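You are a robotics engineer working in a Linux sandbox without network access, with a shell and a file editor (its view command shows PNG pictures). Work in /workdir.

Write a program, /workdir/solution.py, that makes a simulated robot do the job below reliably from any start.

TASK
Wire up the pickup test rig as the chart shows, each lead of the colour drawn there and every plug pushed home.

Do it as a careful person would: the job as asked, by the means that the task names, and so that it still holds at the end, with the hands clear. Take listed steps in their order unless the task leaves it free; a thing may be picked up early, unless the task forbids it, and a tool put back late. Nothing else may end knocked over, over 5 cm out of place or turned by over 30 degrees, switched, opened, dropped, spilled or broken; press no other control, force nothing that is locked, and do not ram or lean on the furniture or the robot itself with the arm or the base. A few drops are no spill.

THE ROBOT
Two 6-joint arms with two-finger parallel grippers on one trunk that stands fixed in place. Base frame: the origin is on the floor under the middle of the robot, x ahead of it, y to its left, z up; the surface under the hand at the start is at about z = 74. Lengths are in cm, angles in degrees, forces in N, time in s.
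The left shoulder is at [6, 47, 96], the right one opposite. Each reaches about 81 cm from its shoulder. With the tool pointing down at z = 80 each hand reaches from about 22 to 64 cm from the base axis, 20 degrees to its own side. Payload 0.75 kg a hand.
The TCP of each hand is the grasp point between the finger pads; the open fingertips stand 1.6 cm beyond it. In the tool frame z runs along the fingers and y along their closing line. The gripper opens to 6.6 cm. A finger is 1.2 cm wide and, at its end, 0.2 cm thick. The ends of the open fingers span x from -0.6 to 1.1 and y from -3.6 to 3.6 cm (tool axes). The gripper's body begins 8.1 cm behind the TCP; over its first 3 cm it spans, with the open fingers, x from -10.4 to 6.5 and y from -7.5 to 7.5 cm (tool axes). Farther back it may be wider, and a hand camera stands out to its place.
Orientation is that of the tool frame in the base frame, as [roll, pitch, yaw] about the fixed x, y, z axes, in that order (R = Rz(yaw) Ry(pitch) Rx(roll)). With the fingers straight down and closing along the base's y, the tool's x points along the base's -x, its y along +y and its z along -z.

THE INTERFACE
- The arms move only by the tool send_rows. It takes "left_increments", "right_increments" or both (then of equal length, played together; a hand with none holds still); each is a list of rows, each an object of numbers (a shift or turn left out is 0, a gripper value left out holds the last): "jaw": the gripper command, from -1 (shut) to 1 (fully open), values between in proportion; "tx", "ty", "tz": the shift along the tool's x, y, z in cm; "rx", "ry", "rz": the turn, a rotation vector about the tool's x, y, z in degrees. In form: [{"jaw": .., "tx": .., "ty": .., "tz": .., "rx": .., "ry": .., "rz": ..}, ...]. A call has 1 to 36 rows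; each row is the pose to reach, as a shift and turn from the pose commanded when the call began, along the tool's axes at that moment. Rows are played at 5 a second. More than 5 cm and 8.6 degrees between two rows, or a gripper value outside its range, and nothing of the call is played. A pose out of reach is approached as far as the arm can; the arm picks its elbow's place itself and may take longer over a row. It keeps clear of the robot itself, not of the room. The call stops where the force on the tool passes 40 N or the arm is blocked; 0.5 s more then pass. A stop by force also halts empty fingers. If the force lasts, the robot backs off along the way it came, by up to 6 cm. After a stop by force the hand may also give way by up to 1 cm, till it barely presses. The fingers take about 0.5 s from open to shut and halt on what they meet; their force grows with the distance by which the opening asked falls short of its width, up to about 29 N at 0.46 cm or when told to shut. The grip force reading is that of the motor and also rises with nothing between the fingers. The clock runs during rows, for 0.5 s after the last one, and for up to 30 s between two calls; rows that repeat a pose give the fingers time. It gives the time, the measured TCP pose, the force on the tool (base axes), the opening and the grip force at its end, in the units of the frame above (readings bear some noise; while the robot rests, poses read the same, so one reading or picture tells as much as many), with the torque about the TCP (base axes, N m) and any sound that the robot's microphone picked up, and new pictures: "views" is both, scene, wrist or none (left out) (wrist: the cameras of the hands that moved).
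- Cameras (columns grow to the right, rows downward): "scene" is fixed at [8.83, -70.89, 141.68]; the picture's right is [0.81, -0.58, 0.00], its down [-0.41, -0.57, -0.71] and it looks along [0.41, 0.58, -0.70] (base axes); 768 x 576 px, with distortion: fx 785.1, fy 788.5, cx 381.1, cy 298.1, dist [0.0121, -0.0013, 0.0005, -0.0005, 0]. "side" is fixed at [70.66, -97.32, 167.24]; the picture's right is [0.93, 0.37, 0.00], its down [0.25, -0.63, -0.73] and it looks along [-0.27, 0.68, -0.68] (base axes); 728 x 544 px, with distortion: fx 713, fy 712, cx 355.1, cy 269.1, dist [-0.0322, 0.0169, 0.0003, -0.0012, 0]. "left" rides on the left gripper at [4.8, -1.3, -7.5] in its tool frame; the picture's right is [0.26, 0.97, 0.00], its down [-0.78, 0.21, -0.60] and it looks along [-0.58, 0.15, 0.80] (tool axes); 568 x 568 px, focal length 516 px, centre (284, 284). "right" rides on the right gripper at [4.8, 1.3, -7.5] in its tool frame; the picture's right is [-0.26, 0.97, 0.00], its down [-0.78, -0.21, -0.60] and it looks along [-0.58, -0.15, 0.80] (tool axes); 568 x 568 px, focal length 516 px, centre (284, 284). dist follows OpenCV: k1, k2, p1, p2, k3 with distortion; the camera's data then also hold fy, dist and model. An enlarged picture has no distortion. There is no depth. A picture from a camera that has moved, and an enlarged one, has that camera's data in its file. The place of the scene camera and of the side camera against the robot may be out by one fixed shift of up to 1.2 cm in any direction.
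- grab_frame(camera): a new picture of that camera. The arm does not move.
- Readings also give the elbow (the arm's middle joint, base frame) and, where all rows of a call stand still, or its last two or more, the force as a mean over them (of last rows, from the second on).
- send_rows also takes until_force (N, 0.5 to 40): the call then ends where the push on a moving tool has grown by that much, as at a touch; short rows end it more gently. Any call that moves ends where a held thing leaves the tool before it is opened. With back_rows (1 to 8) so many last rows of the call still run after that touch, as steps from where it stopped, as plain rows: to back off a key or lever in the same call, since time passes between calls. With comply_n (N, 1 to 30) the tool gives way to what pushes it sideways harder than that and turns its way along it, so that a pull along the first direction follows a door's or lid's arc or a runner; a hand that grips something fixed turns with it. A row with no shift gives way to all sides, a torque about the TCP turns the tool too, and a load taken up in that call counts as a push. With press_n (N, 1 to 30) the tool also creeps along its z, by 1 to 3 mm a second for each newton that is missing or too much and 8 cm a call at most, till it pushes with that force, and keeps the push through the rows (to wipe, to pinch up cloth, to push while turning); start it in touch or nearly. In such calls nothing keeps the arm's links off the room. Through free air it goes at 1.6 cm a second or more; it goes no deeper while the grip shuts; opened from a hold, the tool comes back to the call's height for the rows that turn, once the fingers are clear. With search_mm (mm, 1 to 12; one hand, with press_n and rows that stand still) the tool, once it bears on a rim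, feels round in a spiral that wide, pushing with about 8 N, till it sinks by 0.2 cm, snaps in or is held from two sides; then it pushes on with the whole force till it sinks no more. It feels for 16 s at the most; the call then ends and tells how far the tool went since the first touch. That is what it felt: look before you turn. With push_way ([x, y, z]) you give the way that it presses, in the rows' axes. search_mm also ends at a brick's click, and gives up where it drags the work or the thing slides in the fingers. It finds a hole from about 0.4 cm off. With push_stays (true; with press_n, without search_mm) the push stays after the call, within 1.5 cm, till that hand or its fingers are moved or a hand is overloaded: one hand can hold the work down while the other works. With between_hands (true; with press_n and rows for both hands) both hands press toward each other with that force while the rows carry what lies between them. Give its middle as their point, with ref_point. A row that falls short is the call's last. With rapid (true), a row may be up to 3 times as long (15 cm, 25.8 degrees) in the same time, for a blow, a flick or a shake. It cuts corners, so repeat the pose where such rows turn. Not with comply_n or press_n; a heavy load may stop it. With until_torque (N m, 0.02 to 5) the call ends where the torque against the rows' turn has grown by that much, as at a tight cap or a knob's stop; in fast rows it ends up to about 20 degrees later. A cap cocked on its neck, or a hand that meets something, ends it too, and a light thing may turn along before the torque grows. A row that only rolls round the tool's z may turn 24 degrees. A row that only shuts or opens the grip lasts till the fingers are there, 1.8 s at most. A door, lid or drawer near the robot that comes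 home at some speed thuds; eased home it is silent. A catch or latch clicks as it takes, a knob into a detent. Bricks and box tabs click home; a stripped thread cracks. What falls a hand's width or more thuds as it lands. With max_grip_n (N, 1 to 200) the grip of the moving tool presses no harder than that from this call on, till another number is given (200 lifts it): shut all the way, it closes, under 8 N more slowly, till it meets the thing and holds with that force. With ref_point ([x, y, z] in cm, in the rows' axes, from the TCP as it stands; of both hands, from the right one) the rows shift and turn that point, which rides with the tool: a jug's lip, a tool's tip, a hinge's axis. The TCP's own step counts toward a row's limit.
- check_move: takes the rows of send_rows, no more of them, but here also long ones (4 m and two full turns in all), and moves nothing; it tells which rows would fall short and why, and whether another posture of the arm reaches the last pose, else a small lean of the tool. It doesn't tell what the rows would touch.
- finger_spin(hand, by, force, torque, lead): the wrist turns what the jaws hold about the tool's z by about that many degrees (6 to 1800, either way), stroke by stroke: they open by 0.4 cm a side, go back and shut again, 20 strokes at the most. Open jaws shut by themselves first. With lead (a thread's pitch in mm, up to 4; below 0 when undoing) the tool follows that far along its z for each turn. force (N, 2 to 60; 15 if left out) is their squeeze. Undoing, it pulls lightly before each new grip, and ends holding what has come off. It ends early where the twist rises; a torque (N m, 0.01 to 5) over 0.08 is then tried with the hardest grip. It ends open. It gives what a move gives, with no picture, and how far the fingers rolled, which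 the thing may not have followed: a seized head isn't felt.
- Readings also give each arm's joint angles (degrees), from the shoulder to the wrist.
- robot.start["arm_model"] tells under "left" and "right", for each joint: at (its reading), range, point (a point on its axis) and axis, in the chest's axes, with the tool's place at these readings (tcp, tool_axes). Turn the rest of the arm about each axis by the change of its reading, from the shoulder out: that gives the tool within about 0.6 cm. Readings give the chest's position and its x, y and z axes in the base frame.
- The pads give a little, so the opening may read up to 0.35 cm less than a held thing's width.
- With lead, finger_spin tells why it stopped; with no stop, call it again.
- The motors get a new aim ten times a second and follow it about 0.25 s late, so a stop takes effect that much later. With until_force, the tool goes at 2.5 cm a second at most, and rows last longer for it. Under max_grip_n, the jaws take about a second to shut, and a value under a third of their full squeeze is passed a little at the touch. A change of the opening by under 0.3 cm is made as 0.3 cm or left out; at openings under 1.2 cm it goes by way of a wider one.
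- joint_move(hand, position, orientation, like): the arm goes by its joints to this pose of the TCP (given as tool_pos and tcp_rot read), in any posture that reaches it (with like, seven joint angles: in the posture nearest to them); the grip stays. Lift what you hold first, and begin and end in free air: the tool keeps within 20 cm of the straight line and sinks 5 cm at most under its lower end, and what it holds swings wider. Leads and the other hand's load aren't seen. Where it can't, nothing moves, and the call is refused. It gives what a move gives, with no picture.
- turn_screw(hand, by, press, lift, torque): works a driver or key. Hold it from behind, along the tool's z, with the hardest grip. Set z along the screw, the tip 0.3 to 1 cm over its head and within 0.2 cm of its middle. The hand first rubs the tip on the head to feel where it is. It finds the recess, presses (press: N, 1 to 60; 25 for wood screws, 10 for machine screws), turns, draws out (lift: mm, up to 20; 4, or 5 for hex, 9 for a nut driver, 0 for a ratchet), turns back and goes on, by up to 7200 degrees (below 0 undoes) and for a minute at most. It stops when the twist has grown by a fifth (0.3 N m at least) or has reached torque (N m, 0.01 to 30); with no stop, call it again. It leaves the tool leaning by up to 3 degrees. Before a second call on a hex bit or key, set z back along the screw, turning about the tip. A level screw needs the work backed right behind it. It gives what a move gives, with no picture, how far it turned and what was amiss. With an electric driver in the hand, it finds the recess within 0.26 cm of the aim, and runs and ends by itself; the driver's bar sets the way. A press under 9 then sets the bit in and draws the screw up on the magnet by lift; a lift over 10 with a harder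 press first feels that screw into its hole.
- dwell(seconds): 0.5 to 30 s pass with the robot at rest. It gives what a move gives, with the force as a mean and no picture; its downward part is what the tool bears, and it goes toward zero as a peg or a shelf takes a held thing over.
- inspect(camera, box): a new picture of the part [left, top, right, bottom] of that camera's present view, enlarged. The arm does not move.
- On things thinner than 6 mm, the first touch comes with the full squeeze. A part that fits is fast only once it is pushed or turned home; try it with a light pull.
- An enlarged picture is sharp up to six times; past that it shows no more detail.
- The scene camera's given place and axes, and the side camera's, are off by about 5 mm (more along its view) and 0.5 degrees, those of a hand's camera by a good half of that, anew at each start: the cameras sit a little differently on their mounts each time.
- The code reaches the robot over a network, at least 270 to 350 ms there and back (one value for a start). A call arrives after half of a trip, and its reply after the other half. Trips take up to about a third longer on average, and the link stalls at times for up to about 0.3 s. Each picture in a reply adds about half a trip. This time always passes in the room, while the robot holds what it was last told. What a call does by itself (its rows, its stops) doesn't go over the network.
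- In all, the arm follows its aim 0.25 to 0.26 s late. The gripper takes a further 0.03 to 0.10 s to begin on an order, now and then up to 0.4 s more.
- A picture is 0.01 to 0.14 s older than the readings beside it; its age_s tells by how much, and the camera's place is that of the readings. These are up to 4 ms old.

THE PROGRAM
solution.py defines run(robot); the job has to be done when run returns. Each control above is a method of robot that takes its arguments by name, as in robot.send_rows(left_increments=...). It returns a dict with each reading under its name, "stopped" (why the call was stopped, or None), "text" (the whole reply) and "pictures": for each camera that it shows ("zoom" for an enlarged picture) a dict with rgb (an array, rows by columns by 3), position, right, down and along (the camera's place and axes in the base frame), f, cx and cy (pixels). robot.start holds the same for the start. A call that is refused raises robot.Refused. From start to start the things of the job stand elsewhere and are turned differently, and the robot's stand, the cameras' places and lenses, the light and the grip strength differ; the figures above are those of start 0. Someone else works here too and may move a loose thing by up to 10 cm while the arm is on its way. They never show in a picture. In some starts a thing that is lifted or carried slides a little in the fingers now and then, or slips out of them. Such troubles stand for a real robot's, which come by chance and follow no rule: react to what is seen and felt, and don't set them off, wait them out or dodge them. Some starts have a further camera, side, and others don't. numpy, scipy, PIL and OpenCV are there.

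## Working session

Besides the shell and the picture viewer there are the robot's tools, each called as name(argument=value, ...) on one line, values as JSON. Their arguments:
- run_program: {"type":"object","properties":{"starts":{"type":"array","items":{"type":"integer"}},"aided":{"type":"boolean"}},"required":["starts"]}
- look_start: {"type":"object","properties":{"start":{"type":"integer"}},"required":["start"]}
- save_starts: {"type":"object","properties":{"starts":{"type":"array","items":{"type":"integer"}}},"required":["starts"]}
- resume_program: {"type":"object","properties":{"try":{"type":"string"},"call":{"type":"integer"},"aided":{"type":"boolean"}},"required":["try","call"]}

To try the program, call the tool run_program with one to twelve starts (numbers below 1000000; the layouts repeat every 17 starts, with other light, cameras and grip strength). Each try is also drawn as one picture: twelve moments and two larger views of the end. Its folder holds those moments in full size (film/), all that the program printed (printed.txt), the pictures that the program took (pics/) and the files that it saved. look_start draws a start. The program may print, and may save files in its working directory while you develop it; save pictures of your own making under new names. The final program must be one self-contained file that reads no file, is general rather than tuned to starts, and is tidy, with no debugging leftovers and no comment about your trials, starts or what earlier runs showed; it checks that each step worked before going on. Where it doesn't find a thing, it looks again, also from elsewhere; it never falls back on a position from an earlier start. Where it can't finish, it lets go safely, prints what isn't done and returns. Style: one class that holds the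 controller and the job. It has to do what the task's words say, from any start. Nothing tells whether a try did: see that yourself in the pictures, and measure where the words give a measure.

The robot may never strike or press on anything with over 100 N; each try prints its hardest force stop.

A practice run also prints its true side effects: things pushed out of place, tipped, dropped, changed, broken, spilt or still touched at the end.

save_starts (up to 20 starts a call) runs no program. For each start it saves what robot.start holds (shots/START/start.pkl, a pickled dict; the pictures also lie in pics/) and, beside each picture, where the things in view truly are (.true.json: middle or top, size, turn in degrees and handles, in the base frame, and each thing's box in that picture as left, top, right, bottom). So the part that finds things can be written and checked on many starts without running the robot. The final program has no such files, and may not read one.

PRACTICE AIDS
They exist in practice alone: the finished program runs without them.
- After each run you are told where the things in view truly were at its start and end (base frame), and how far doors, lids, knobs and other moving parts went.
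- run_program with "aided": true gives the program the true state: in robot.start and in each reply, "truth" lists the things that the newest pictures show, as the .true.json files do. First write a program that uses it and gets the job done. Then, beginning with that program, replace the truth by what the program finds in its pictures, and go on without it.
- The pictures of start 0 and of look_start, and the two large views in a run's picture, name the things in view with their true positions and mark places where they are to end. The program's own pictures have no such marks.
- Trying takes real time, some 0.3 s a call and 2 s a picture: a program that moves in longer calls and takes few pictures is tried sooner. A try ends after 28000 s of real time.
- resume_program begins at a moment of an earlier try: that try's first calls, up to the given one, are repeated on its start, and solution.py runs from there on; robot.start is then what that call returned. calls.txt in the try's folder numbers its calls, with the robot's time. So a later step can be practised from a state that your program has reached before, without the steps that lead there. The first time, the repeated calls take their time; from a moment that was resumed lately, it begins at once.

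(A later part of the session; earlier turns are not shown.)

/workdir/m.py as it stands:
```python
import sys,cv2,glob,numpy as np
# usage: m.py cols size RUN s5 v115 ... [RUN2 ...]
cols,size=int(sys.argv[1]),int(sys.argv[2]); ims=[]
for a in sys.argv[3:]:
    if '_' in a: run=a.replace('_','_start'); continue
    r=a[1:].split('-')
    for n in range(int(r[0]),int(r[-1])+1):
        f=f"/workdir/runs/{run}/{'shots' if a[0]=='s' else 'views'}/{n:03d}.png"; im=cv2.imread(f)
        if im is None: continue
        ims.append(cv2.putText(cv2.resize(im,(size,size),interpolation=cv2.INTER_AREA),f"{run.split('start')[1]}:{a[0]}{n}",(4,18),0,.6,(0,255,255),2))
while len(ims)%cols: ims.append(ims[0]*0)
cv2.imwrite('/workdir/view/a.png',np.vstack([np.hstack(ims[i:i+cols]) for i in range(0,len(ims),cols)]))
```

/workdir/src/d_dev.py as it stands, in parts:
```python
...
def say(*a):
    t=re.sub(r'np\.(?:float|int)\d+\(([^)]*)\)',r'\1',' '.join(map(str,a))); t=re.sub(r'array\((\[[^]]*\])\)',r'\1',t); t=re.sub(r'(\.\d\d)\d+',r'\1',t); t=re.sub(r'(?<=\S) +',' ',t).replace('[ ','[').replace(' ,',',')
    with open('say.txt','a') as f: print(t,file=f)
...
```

View /workdir/view/a.png

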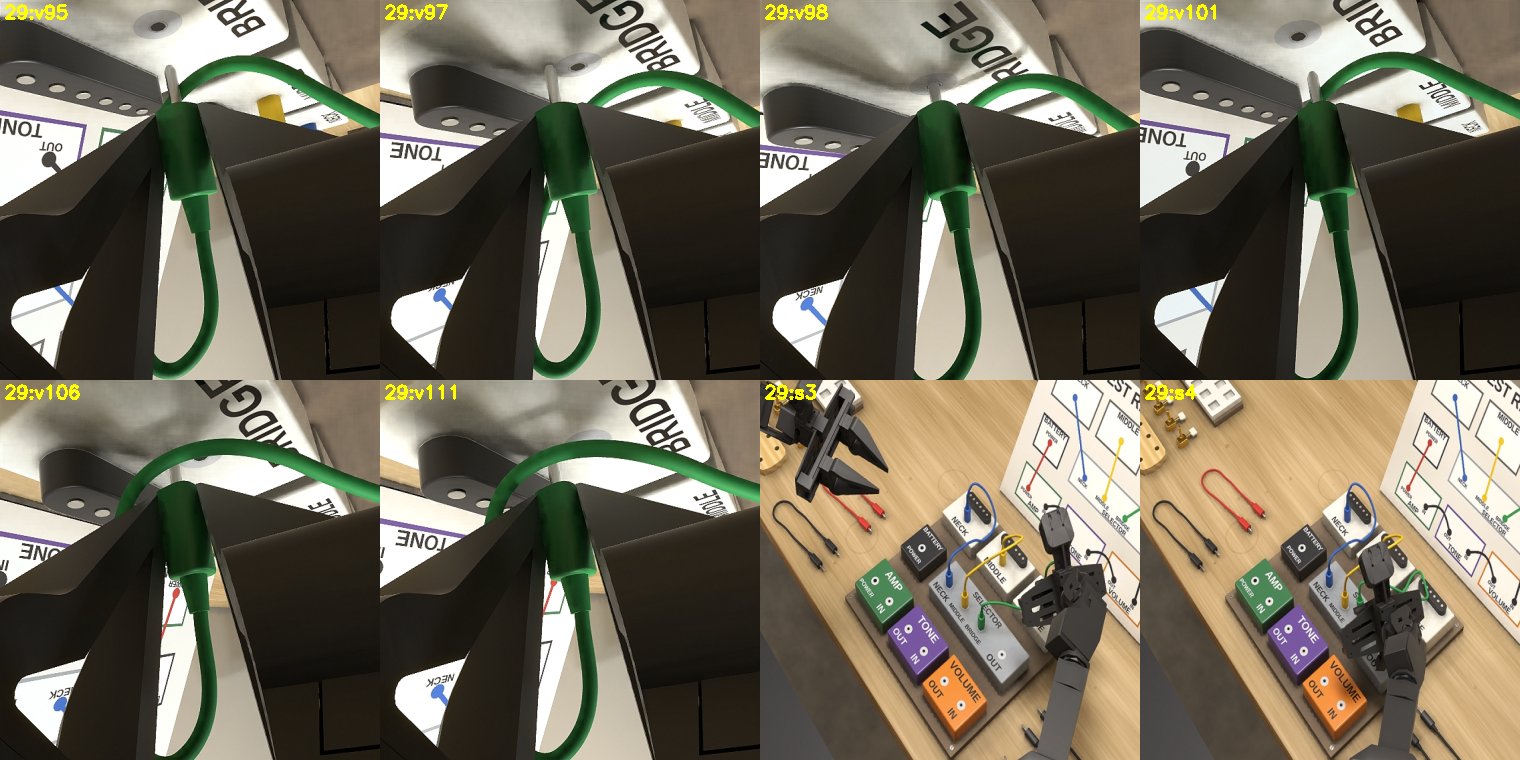

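```bash
cd /workdir; for s in 30 33 35 38; do echo "--$s"; grep -B9 -A3 SHALLOW runs/036_start$s/say.txt | grep -v dry | sed 's/ F \[.*\]//; s/tilt [0-9.]* //' | tr '\n' ';' | tr -s ' ' | cut -c1-700; echo; done; echo 37; grep -B22 "turned in" runs/036_start37/say.txt | grep -v dry| sed 's/ F \[.*\]//' | tr '\n' ';' | tr -s ' '| cut -c1-1500
```

```text
--30
 shift 3 143; press 9.0 [0.24 0.02 -0.46] 1.08; shift 4 144; press 9.0 [0.28 0. -0.5 ] 1.08; shift 5 145; press 9.0 [0.11 -0.01 -0.54] 1.08; shift 5 146; press 11.0 [0.13 0. -0.8 ] 1.08; shift 6 147; SHALLOW; press -3.0 [-0.06 0. -0.03] 1.08; press -6.0 [-0.06 0.02 -0.04] 1.08; press -9.0 [-0.06 0.01 -0.02] 1.08;

--33
 step blue [] [] plug cord call 120 t 321.0; approach selector neck -74.81 50.67; carried [-0.06 0.4 0.16] [[0.1, 1.2, 1.4], [0.4, -0.6, 2.0]]; in hand 53 [0.27 0.04 1.09] was [0.37 0. 1.17] 50.0 0.67; ref 55 stroke err [0.14 -0.05 -0. ] hole [-0.06 -0.01 -0.06]; try [0. 0.] got [-0.18 -0.02 -0.47]; press 6.0 [0. -0.01 -0.77] 1.09; shift 6 56; SHALLOW; press -3.0 [-0.02 -0. 0.05] 1.09; press -6.0 [0.02 -0.01 0.22] 1.09; press -9.0 [0.16 0.43 1.29] 1.09;

--35
 carried [0.12 0.17 0.05] [[-3.3, -1.6, 2.2]]; in hand 148 [0.39 0.01 1.24] was [0.07 -0. 0.98] 50.0 0.65; ref 150 stroke err [0.15 -0.05 -0.04] hole [0.07 -0.06 -0.05]; try [0. 0.] got [-0.03 0.09 -0.08]; press 5.0 [-0.05 0.03 -0.05] 1.15; try [0.04 0. ] got [0.12 -0.02 -0.25]; press 6.0 [-0.01 0.04 -0.37] 1.08; shift 12 151; SHALLOW; press -3.0 [-0.01 -0.19 0.4 ] 1.08; press -6.0 [0.17 -0.16 1.11] 1.08; in hand 154 [0.34 0. 1.17] was [0.39 0.01 1.24] 48.62 0.58;

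--38
 step black ['tone out'] [] plug None call 352 t 821.9; approach amp in -83.76 50.08; carried [0.5 0.14 0.02] [[-2.5, 1.2, 2.6]]; in hand 119 [-0.11 0.03 1.21] was [-0.29 0. 1.06] 50.0 0.76; ref 121 stroke err [0.06 0. -0.22] hole [0.6 -0.12 -0.11]; try [0. 0.] got [-0.13 -0.01 -0.33]; press 6.0 [-0.09 -0. -0.6 ] 1.07; shift 8 122; SHALLOW; press -3.0 [0.01 0. 0.37] 1.07; press -6.0 [0.16 0.35 1. ] 1.07; in hand 125 [-0.22 0.04 1.12] was [-0.11 0.03 1.21] 50.77 0.73;

37
 approach tone out -71.28 50.91; carried [-0.19 0.07 -0.24] [[-0.2, 0.5, 1.9], [1.2, -0.5, 1.8]]; in hand 106 [0.25 0.08 1.29] was [0.33 0. 1.35] tilt 48.03 50.0 0.70; ref 108 stroke err [0.11 0.37 -0.03] hole [0.01 -0.01 -0.04]; try [0. 0.] got [-0.07 0. -0.38]; press 6.0 tilt 46.03 [0.02 -0.01 -0.46] 1.1; shift 1 109; press 9.0 tilt 46.03 [-0.11 0.01 -0.77] 1.1; shift 0 110; press 12.0 tilt 46.03 [-0.09 0.01 -0.92] 1.1; press 15.0 tilt 46.03 [-0.09 0.03 -1. ] 1.1; TEXT ['heard: snap']; press 17.0 tilt 48.53 [-0.23 0.01 -1.38] 1.1; press 12.0 tilt 46.03 [-0.14 0. -1.41] 1.1; step black ['tone out'] [] None cord call 308 t 758.5; hanging [112, 113] [([-0.03, 0.16, 0.33], [0., 0.06, -1. ], 0.8)]; take -22 1.14 114; step black ['tone out'] [] plug None call 320 t 787.1; approach amp in -69.88 50.99; carried [0.02 0.06 -0.12] [[-3.3, 0.4, 1.7]]; in hand 117 [0.24 0.13 1.18] was [0.14 -0. 1.1 ] tilt 27.71 50.0 0.59;FAIL the plug has turned in the fingers call 324 [1.14, 3.0];
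```

```bash
cd /workdir; python3 m.py 5 300 036_30 v141 v142 v147 036_33 v53 v56 036_35 v148 v150 v151 v154 v157 036_38 v119 v121 v122 036_37 v113 v114 v115 v116 v117 s4 s5
```

```text
(no output)
```

View /workdir/view/a.png

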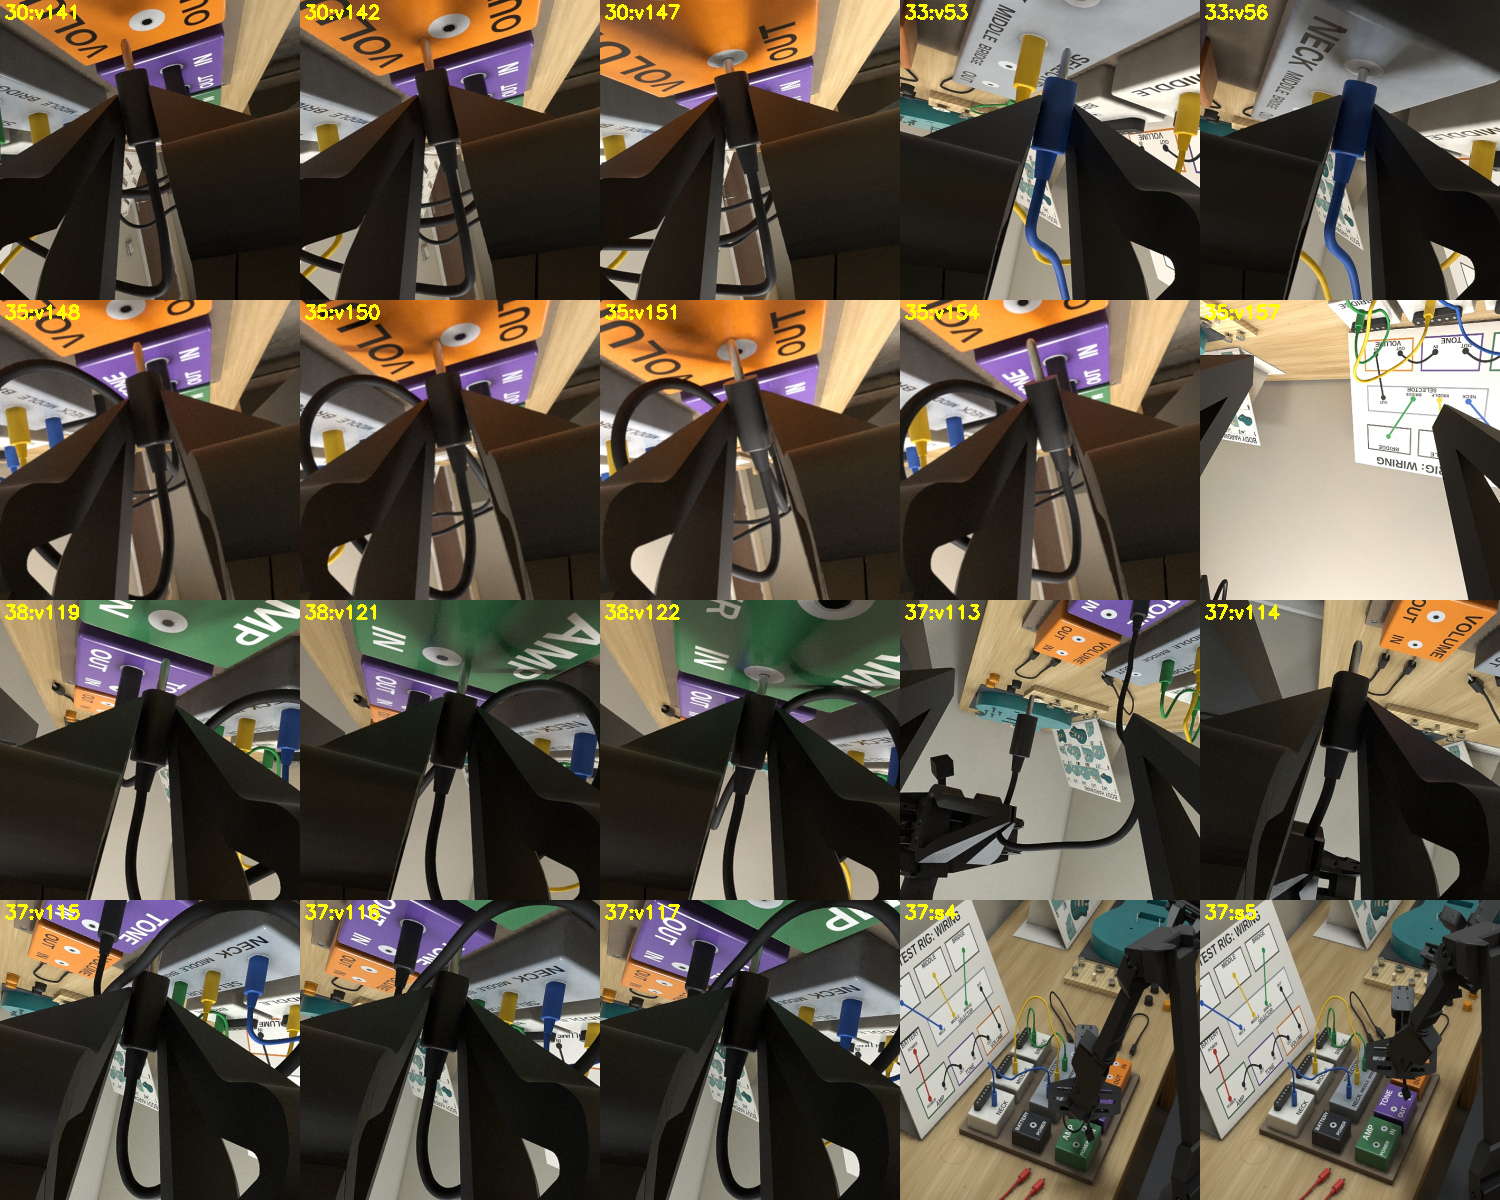

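```bash
cd /workdir; cat mont2.py; python3 mont2.py 2 036
```

```text
import sys,cv2,numpy as np
args=sys.argv[1:]; sys.argv=['x']+args[1:]; __name__='m'; exec(open('/workdir/ins3.py').read())
names=['selector middle','neck pickup','bridge pickup','amp in','volume out','volume in','amp power']
if args[0]=='1': names=['middle pickup','selector neck','selector bridge','tone out','tone in','selector out','battery']
runs=sorted({r['run'] for r in rows}); S=150; out=np.zeros((7*S,len(runs)*S,3),np.uint8)
for j,run in enumerate(runs):
    for i,n in enumerate(names):
        k=[r for r in rows if r['run']==run and r['name']==n]
        if k:
            r=k[0]; im=cv2.resize(cv2.imread(f"runs/{run}/views/{r['v']+2:03d}.png")[:400,84:484],(S,S),interpolation=cv2.INTER_AREA)
            out[i*S:(i+1)*S,j*S:(j+1)*S]=cv2.putText(im,f"{run.split('start')[1]} a{r['az']:.0f} n{r['n']}",(2,S-5),0,.45,(0,255,255),1)
cv2.imwrite('view/a.png',out)
```

View /workdir/view/a.png

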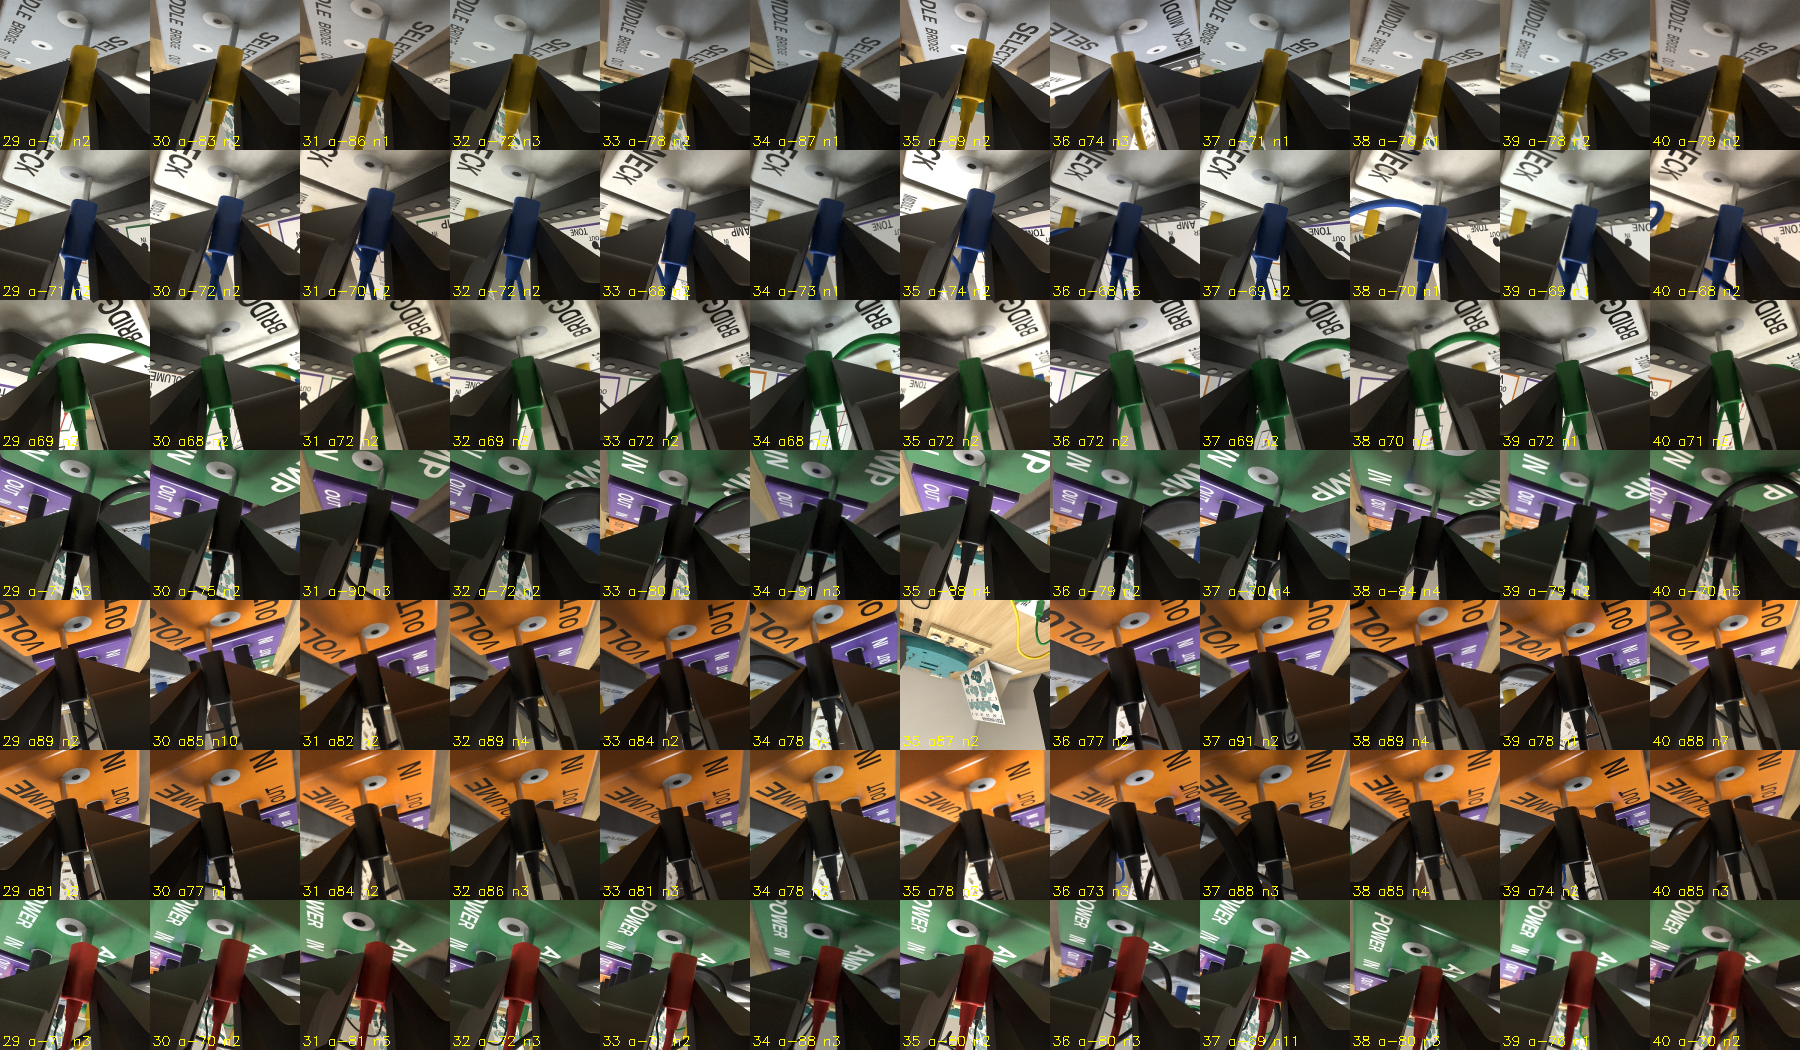

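```bash
cd /workdir; cat > hang.py <<'E'
import sys,glob,re,numpy as np
from collections import defaultdict
D=defaultdict(list)
for pat in sys.argv[1:]:
  for d in sorted(glob.glob('runs/'+pat+'_start*')):
    st=0
    for l in open(d+'/say.txt'):
        x=[float(v) for v in re.findall(r'-?\d+\.?\d*',l)]
        if l.startswith('=='): key=re.search(r"sockets=\('([\w ]+)'",l).group(1); S=1 if "worker='left'" in l else -1; st=1
        elif l.startswith('FAIL'): st=0
        elif st==1 and l.startswith('  found'): F=np.array(x[:len(x)//7*7]).reshape(-1,7)
        elif st==1 and l.startswith('  option'):
            p=np.array(x[1:4]); o=sorted(F,key=lambda f:np.linalg.norm(f[:3]-p)); which='+' if len(o)>1 and o[1][0]>p[0] else '-'; st=2 if 'plug' in l else 0
        elif st==2 and l.startswith('  hanging') and len(x)>8:
            o=np.array(x[2:5])+[4,-1.5*S,0]; D[key].append(f"{which}{np.degrees(np.arctan2(o[1]*S,o[0])):.0f}/{np.hypot(*o[:2]):.1f}"); st=0
for k,v in D.items(): print(k,' '.join(v))
E
python3 hang.py 036
```

```text
middle pickup +-60/5.5 +-43/5.8 +-24/6.3 +-34/5.9 +-31/5.7 +-42/5.8 +-17/5.8 +-38/5.4 +-37/6.3 +-26/5.9 +-49/5.8
selector neck +-38/4.7 +-36/5.7 +-31/6.0 +-33/5.5 +-53/6.0 +-34/5.7 +-36/5.8 +-36/5.8 +-43/6.0 --16/4.9 +-49/6.0 -18/4.2
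selector bridge -3/4.6 +-26/5.7 --5/4.5 +-82/5.4 -15/4.9 --16/4.4 +-42/5.3 +-46/5.8 --6/4.2 -2/4.5 +-38/5.2 +-28/5.8
tone out --10/4.1 +-16/5.8 +-22/6.0 -7/5.4 -2/5.1 --2/4.6 --4/3.9 -1/4.6 -5/4.5 -2/4.8 +-14/5.8 -2/4.3
tone in +-26/5.6 --3/4.5 +-7/6.1 -4/4.0 +-31/6.1 --5/4.6 -2/4.7 --58/2.9 +2/5.0 --22/4.2 --9/4.4 --5/4.4
selector out +-0/6.0 +-14/6.1 -7/5.6 --6/4.1 +-20/6.2 +-38/5.4 --14/4.5 -13/6.2 +-17/5.7 +-16/6.0 -16/4.6
battery -5/4.6 --3/4.4 --11/4.9 -5/5.8 --11/4.6 --6/4.7 -2/4.9 -11/5.0 -6/5.0 +-19/6.5 --7/4.8 --8/4.6
```

```bash
cd /workdir; awk '/turned in/{f=1} f&&/step|hanging|option|FAIL|shot|closed|pinch|==/{print}' runs/036_start35/say.txt | cut -c1-130 | sed 's/ t [0-9.]*$//' | head -52 | awk '!/hanging.*\[\]$/ || ++n%3==1'
```

```text
FAIL the plug has turned in the fingers call 431 [3.01, 1.08]
  shot 5
 step black ['tone in'] [] plug None call 436
 step black ['tone in'] [] None None call 440
 step black [] [] plug None call 451
  hanging [155, 156] []
FAIL no plug hangs there call 458 [6.6, 1.08]
  shot 6
 step black [] [] plug None call 463
  hanging [161, 162] []
FAIL no plug hangs there call 470 [6.6, 1.08]
  shot 7
 step black [] [] plug None call 475
  hanging [167, 168] []
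FAIL no plug hangs there call 482 [6.6, 1.08]
  shot 8
 step black [] [] None None call 492
  option -10.1 [29.18 -23.09 74.6 ] plug right
  closed 1.1 opening 3.4 at [0.78 0.08 -0.01]
 step black [] [] plug None call 504
  hanging [178, 179] [([2.07, 0.05, -1.5 ], [-0., 0.13, -0.99], 0.76)]
  pinch [40.3 -4.03 103.96] kink 0.0 azimuth -70
 step black [] [] plug cord call 512
 step black ['tone in'] [] None cord call 532
  hanging [189, 190] [([-0.51, 0.23, -0.25], [-0.11, 0.02, -0.99], 0.74)]
 step black ['tone in'] [] plug None call 545
  shot 9
== namespace(colour='black', sockets=('selector out', 'volume in'), side='right', worker='right', helper='left', carried=False, as
 step black [] [] None None call 566
  option -9.4 [39.44 -33.34 74.6 ] plug right
  closed 1.08 opening 3.4 at [0.35 0.21 -0.07]
 step black [] [] plug None call 577
  hanging [203, 204] []
FAIL no plug hangs there call 584 [6.6, 1.08]
  shot 10
 step black [] [] plug None call 589
  hanging [209, 210] []
FAIL no plug hangs there call 596 [6.6, 1.08]
  shot 11
 step black [] [] plug None call 601
  hanging [215, 216] []
```

```bash
cd /workdir; awk '/==.*yellow/{f=1} f&&/step|hanging|option|FAIL|shot|closed|pinch|take/{print} /approach/{exit}' runs/036_start36/say.txt | cut -c1-120 | sed 's/ t [0-9.]*$//' | head -40; echo; awk '/approach battery/{f=1} f{print} /does not have/{if(f)exit}' runs/036_start33/say.txt | grep -v dry | sed 's/ F \[.*\]//; s/ tilt [0-9.]* / /' | tr '\n' ';' | tr -s ' ' | cut -c1-2000
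```

```text
 step yellow [] [] None None call 24
  option -1.7 [52.94 24.67 74.6 ] cord left
  closed 0.21 opening 3.4 at [0.61 0.04 0.08]
 step yellow [] [] None cord call 38
  hanging [24, 25] [([-2.53, -3.34, -2.85], [0.02, 0.11, -0.99], 0.72)]
  hanging [26, 27] [([0.07, 0.21, -0.19], [0., 0.1, -1. ], 0.74)]
  take -22 0.0 28
FAIL the right hand does not have the plug call 50 [0.21, 0.0]
  shot 1
 step yellow [] [] None cord call 57
  hanging [31, 32] [([-2.5, -3.38, -4.11], [0.02, 0.09, -1. ], 0.71)]
  hanging [33, 34] [([-0.02, -0.04, 0.05], [0.01, 0.08, -1. ], 0.73)]
  take -22 0.0 35
FAIL the right hand does not have the plug call 70 [0.21, 0.0]
  shot 2
 step yellow [] [] None cord call 76
  hanging [38, 39] [([-2.61, -3.34, -4.02], [0.02, 0.09, -1. ], 0.71)]
  hanging [40, 41] [([-0.13, 0.02, 0.17], [0.01, 0.08, -1. ], 0.74)]
  take -22 0.0 42
FAIL the right hand does not have the plug call 89 [0.21, 0.0]
  shot 3
 step yellow [] [] None None call 100
  option -1.1 [52.1 28.69 74.6 ] cord left
  closed 0.0 opening 3.4 at [0.47 -0.47 0.24]
 step yellow [] [] None cord call 114
  hanging [51, 52] [([-2.13, -0.51, 1.01], [-0.06, 0.06, -1. ], 0.71)]
  hanging [53, 54] [([0., 0.06, -0.18], [-0.06, 0.06, -1. ], 0.75)]
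  take -22 1.09 55
 step yellow [] [] plug cord call 125

 approach battery -67.74 50.84; carried [0.07 0.18 0.11] [[0.9, 0.6, 2.8], [0.8, 0.1, 2.5]]; in hand 191 [0.12 0.06 1.05] was [0.25 0. 1.16] 50.0 0.64; ref 193 stroke err [0.22 0.28 -0.04] hole [0.06 -0.02 -0.11]; try [0. 0.] got [-0.07 0.04 -0.25]; press 6.0 [0.03 0.01 -0.35] 1.09; shift 1 194; press 12.0 [0.04 0.03 -0.42] 1.09; press 15.0 [0.07 0.02 -0.45] 1.09; press 17.0 [0.05 0.01 -0.52] 1.09; press 18.0 [0.05 0.02 -0.54] 1.09; press 18.0 [0.03 0.01 -0.53] 1.09; press 18.02 [0.08 0.02 -0.56] 1.09; press 17.97 [0.07 0.01 -0.56] 1.09; sleeve 3.55 0.43 195; press 5.0 [-0.11 0.05 3.71] 0.46; press 10.0 [-0.15 0.3 3.67] 0.43; press 15.0 [-0.4 0.37 3.58] 0.46; press 18.0 [-0.53 0.55 3.59] 0.46; press 21.0 [-0.89 0.84 3.37] 0.49; press 21.0 [-1.92 2.34 2.01] 0.13; TEXT ['heard: thud']; press 21.0 [-2.5 2.21 0.17] 0.17; TEXT ['stopped in row 6 (left hand): the force on the tool passed its limit at 47 N (the readings are from after the ']; sleeve 3.55 0.0 196; sleeve 3.0 0.0 197; sleeve 2.45 0.0 198;FAIL the plug does not snap into battery call 587 [0.0, 0.2]; shot 7; step red ['battery'] ['battery'] None cord call 593 t 1435.4; approach battery -67.74 50.84;FAIL the left hand does not have the plug call 598 [0.0, 0.2];
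```

```bash
cd /workdir; python3 m.py 5 320 036_35 v155 v160 s6 v203 v208 s10 036_36 v26 v27 v28 s1 036_33 v193 v194 v195 v196 s7
```

```text
(no output)
```

View /workdir/view/a.png

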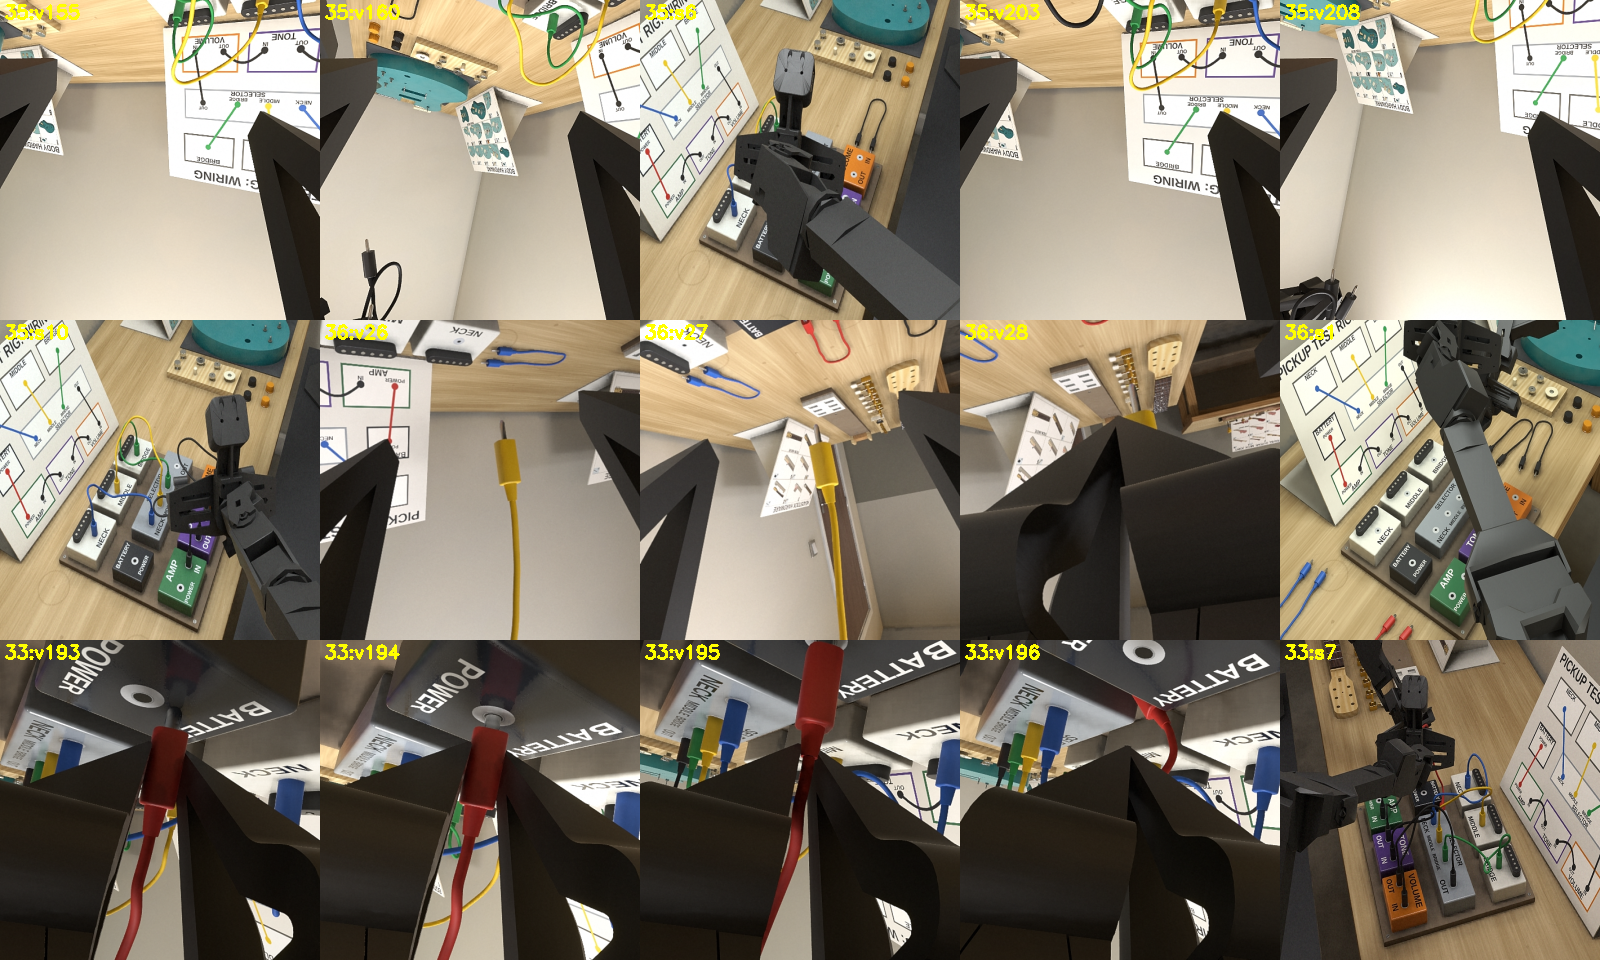

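```bash
cd /workdir; awk '/==.*selector out/{f=1} f&&/option|closed|pinch|pick view|hanging.*\(/{print} /==.*red/{exit}' runs/036_start35/say.txt | cut -c1-130; python3 - <<'E'
import cv2,numpy as np
ims=[]
for n in (207,208,232,233):
    im=cv2.imread(f'/workdir/runs/036_start35/views/{n:03d}.png'); ims.append(cv2.resize((255*(im[400:,:200]/255.)**.6).astype(np.uint8),(400,336),interpolation=cv2.INTER_CUBIC))
r2=[cv2.resize(cv2.imread(f'/workdir/runs/036_start35/views/{n:03d}.png'),(400,400)) for n in (201,202,226,227)]
cv2.imwrite('/workdir/view/a.png',np.vstack([np.hstack(ims),np.hstack(r2)]))
E
grep -h -A9 "  sleeve" runs/03[2-6]_start*/say.txt | awk '/sleeve/{if(o)printf "%s ",o; o=$3":"; n=0} /press/{n++} /snap/&&/TEXT/{o=o"S"n}END{print o}' | tr ' ' '\n' | sort | tr '\n' ' ' | fold -w 200
```

```text
  option -9.4 [39.44 -33.34 74.6 ] plug right
  pick view 201 [([0.02, 0.02, 0. ], 0.61), ([-0.78, 0.7, 0. ], 0.41)]
  pick view 202 [([0., 0., 0.], 0.63), ([-0.77, 0.6, 0. ], 0.45)]
  closed 1.08 opening 3.4 at [0.35 0.21 -0.07]
  option -6.2 [40.76 -24.25 74.6 ] plug right
  pick view 224 [([-0.02, -0.03, 0. ], 0.65), ([0.81, 1.02, 0. ], 0.48)]
  pick view 225 [([0.02, 0., 0. ], 0.66), ([0.84, 1.03, 0. ], 0.49)]
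  closed 1.08 opening 3.4 at [0.04 0.24 -0.06]
  option 3.1 [39.6 -24.29 74.6 ] cord right
  pick view 264 [([0.03, 0.24, 0. ], 0.64), ([0.26, -1.13, 0. ], 0.44)]
  pick view 265 [([-0.03, -0.24, 0. ], 0.61), ([0.2, -1.38, 0. ], 0.43), ([1.15, -1.94, 0. ], 0.42)]
  closed 0.21 opening 3.4 at [0.72 -0.08 0.06]
  hanging [268, 269] [([-3., 2.37, 0.21], [-0.09, 0.7, -0.7 ], 0.75)]
  hanging [270, 271] [([0.02, 0.01, 0.02], [-0.08, 0.71, -0.7 ], 0.75)]
  pinch [35.6 -4.15 106.25] kink 1.0 azimuth -10
  hanging [276, 277] [([-5.41, -4.14, 7.78], [0.08, 0.25, -0.96], 0.75)]
  hanging [278, 279] [([0.02, 0.1, 0.14], [0.11, 0.28, -0.95], 0.71), ([0.1, 0.36, -0.73], [0.6, 0.74, -0.31], 0.48)]
  hanging [290, 291] [([1.62, 2.94, -0.12], [0.49, 0.13, -0.86], 0.75), ([0.65, 2.11, 0.15], [-0.19, -0.5, -0.85], 0.52), ([-2.61,
  hanging [293, 294] [([1.66, -0.38, 0.28], [0.4, -0.04, -0.92], 0.76), ([-0.72, 3.92, 2.66], [0.59, 0.7, -0.41], 0.61), ([-0.54, 
0.0: 0.0: 0.0: 0.0: 0.0: 0.0: 0.0: 0.0: 0.0: 0.0: 0.0: 0.0: 0.0: 0.0: 0.0: 0.0: 0.0: 0.0: 0.0: 0.0: 0.0: 0.0: 0.0: 0.0: 0.0: 0.0: 0.0: 0.0: 0.0: 0.0: 0.0: 0.0: 0.0: 0.0: 0.21: 0.25: 0.29: 0.2: 0.35: 0
.35: 0.35: 0.43: 0.43:S8 0.44: 0.48: 0.49: 0.49:S3 0.49:S3 0.51: 0.51:S2 0.52: 0.52: 0.53: 0.54: 0.54:S1 0.54:S2 0.55:S2 0.55:S3 0.55:S4 0.55:S8 0.56:S3 0.58: 0.58:S3 0.5:S3 0.61:S3 0.62: 0.62:S2 0.9:
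 1.01: 1.05: 1.09: 1.18: 1.19: 
```

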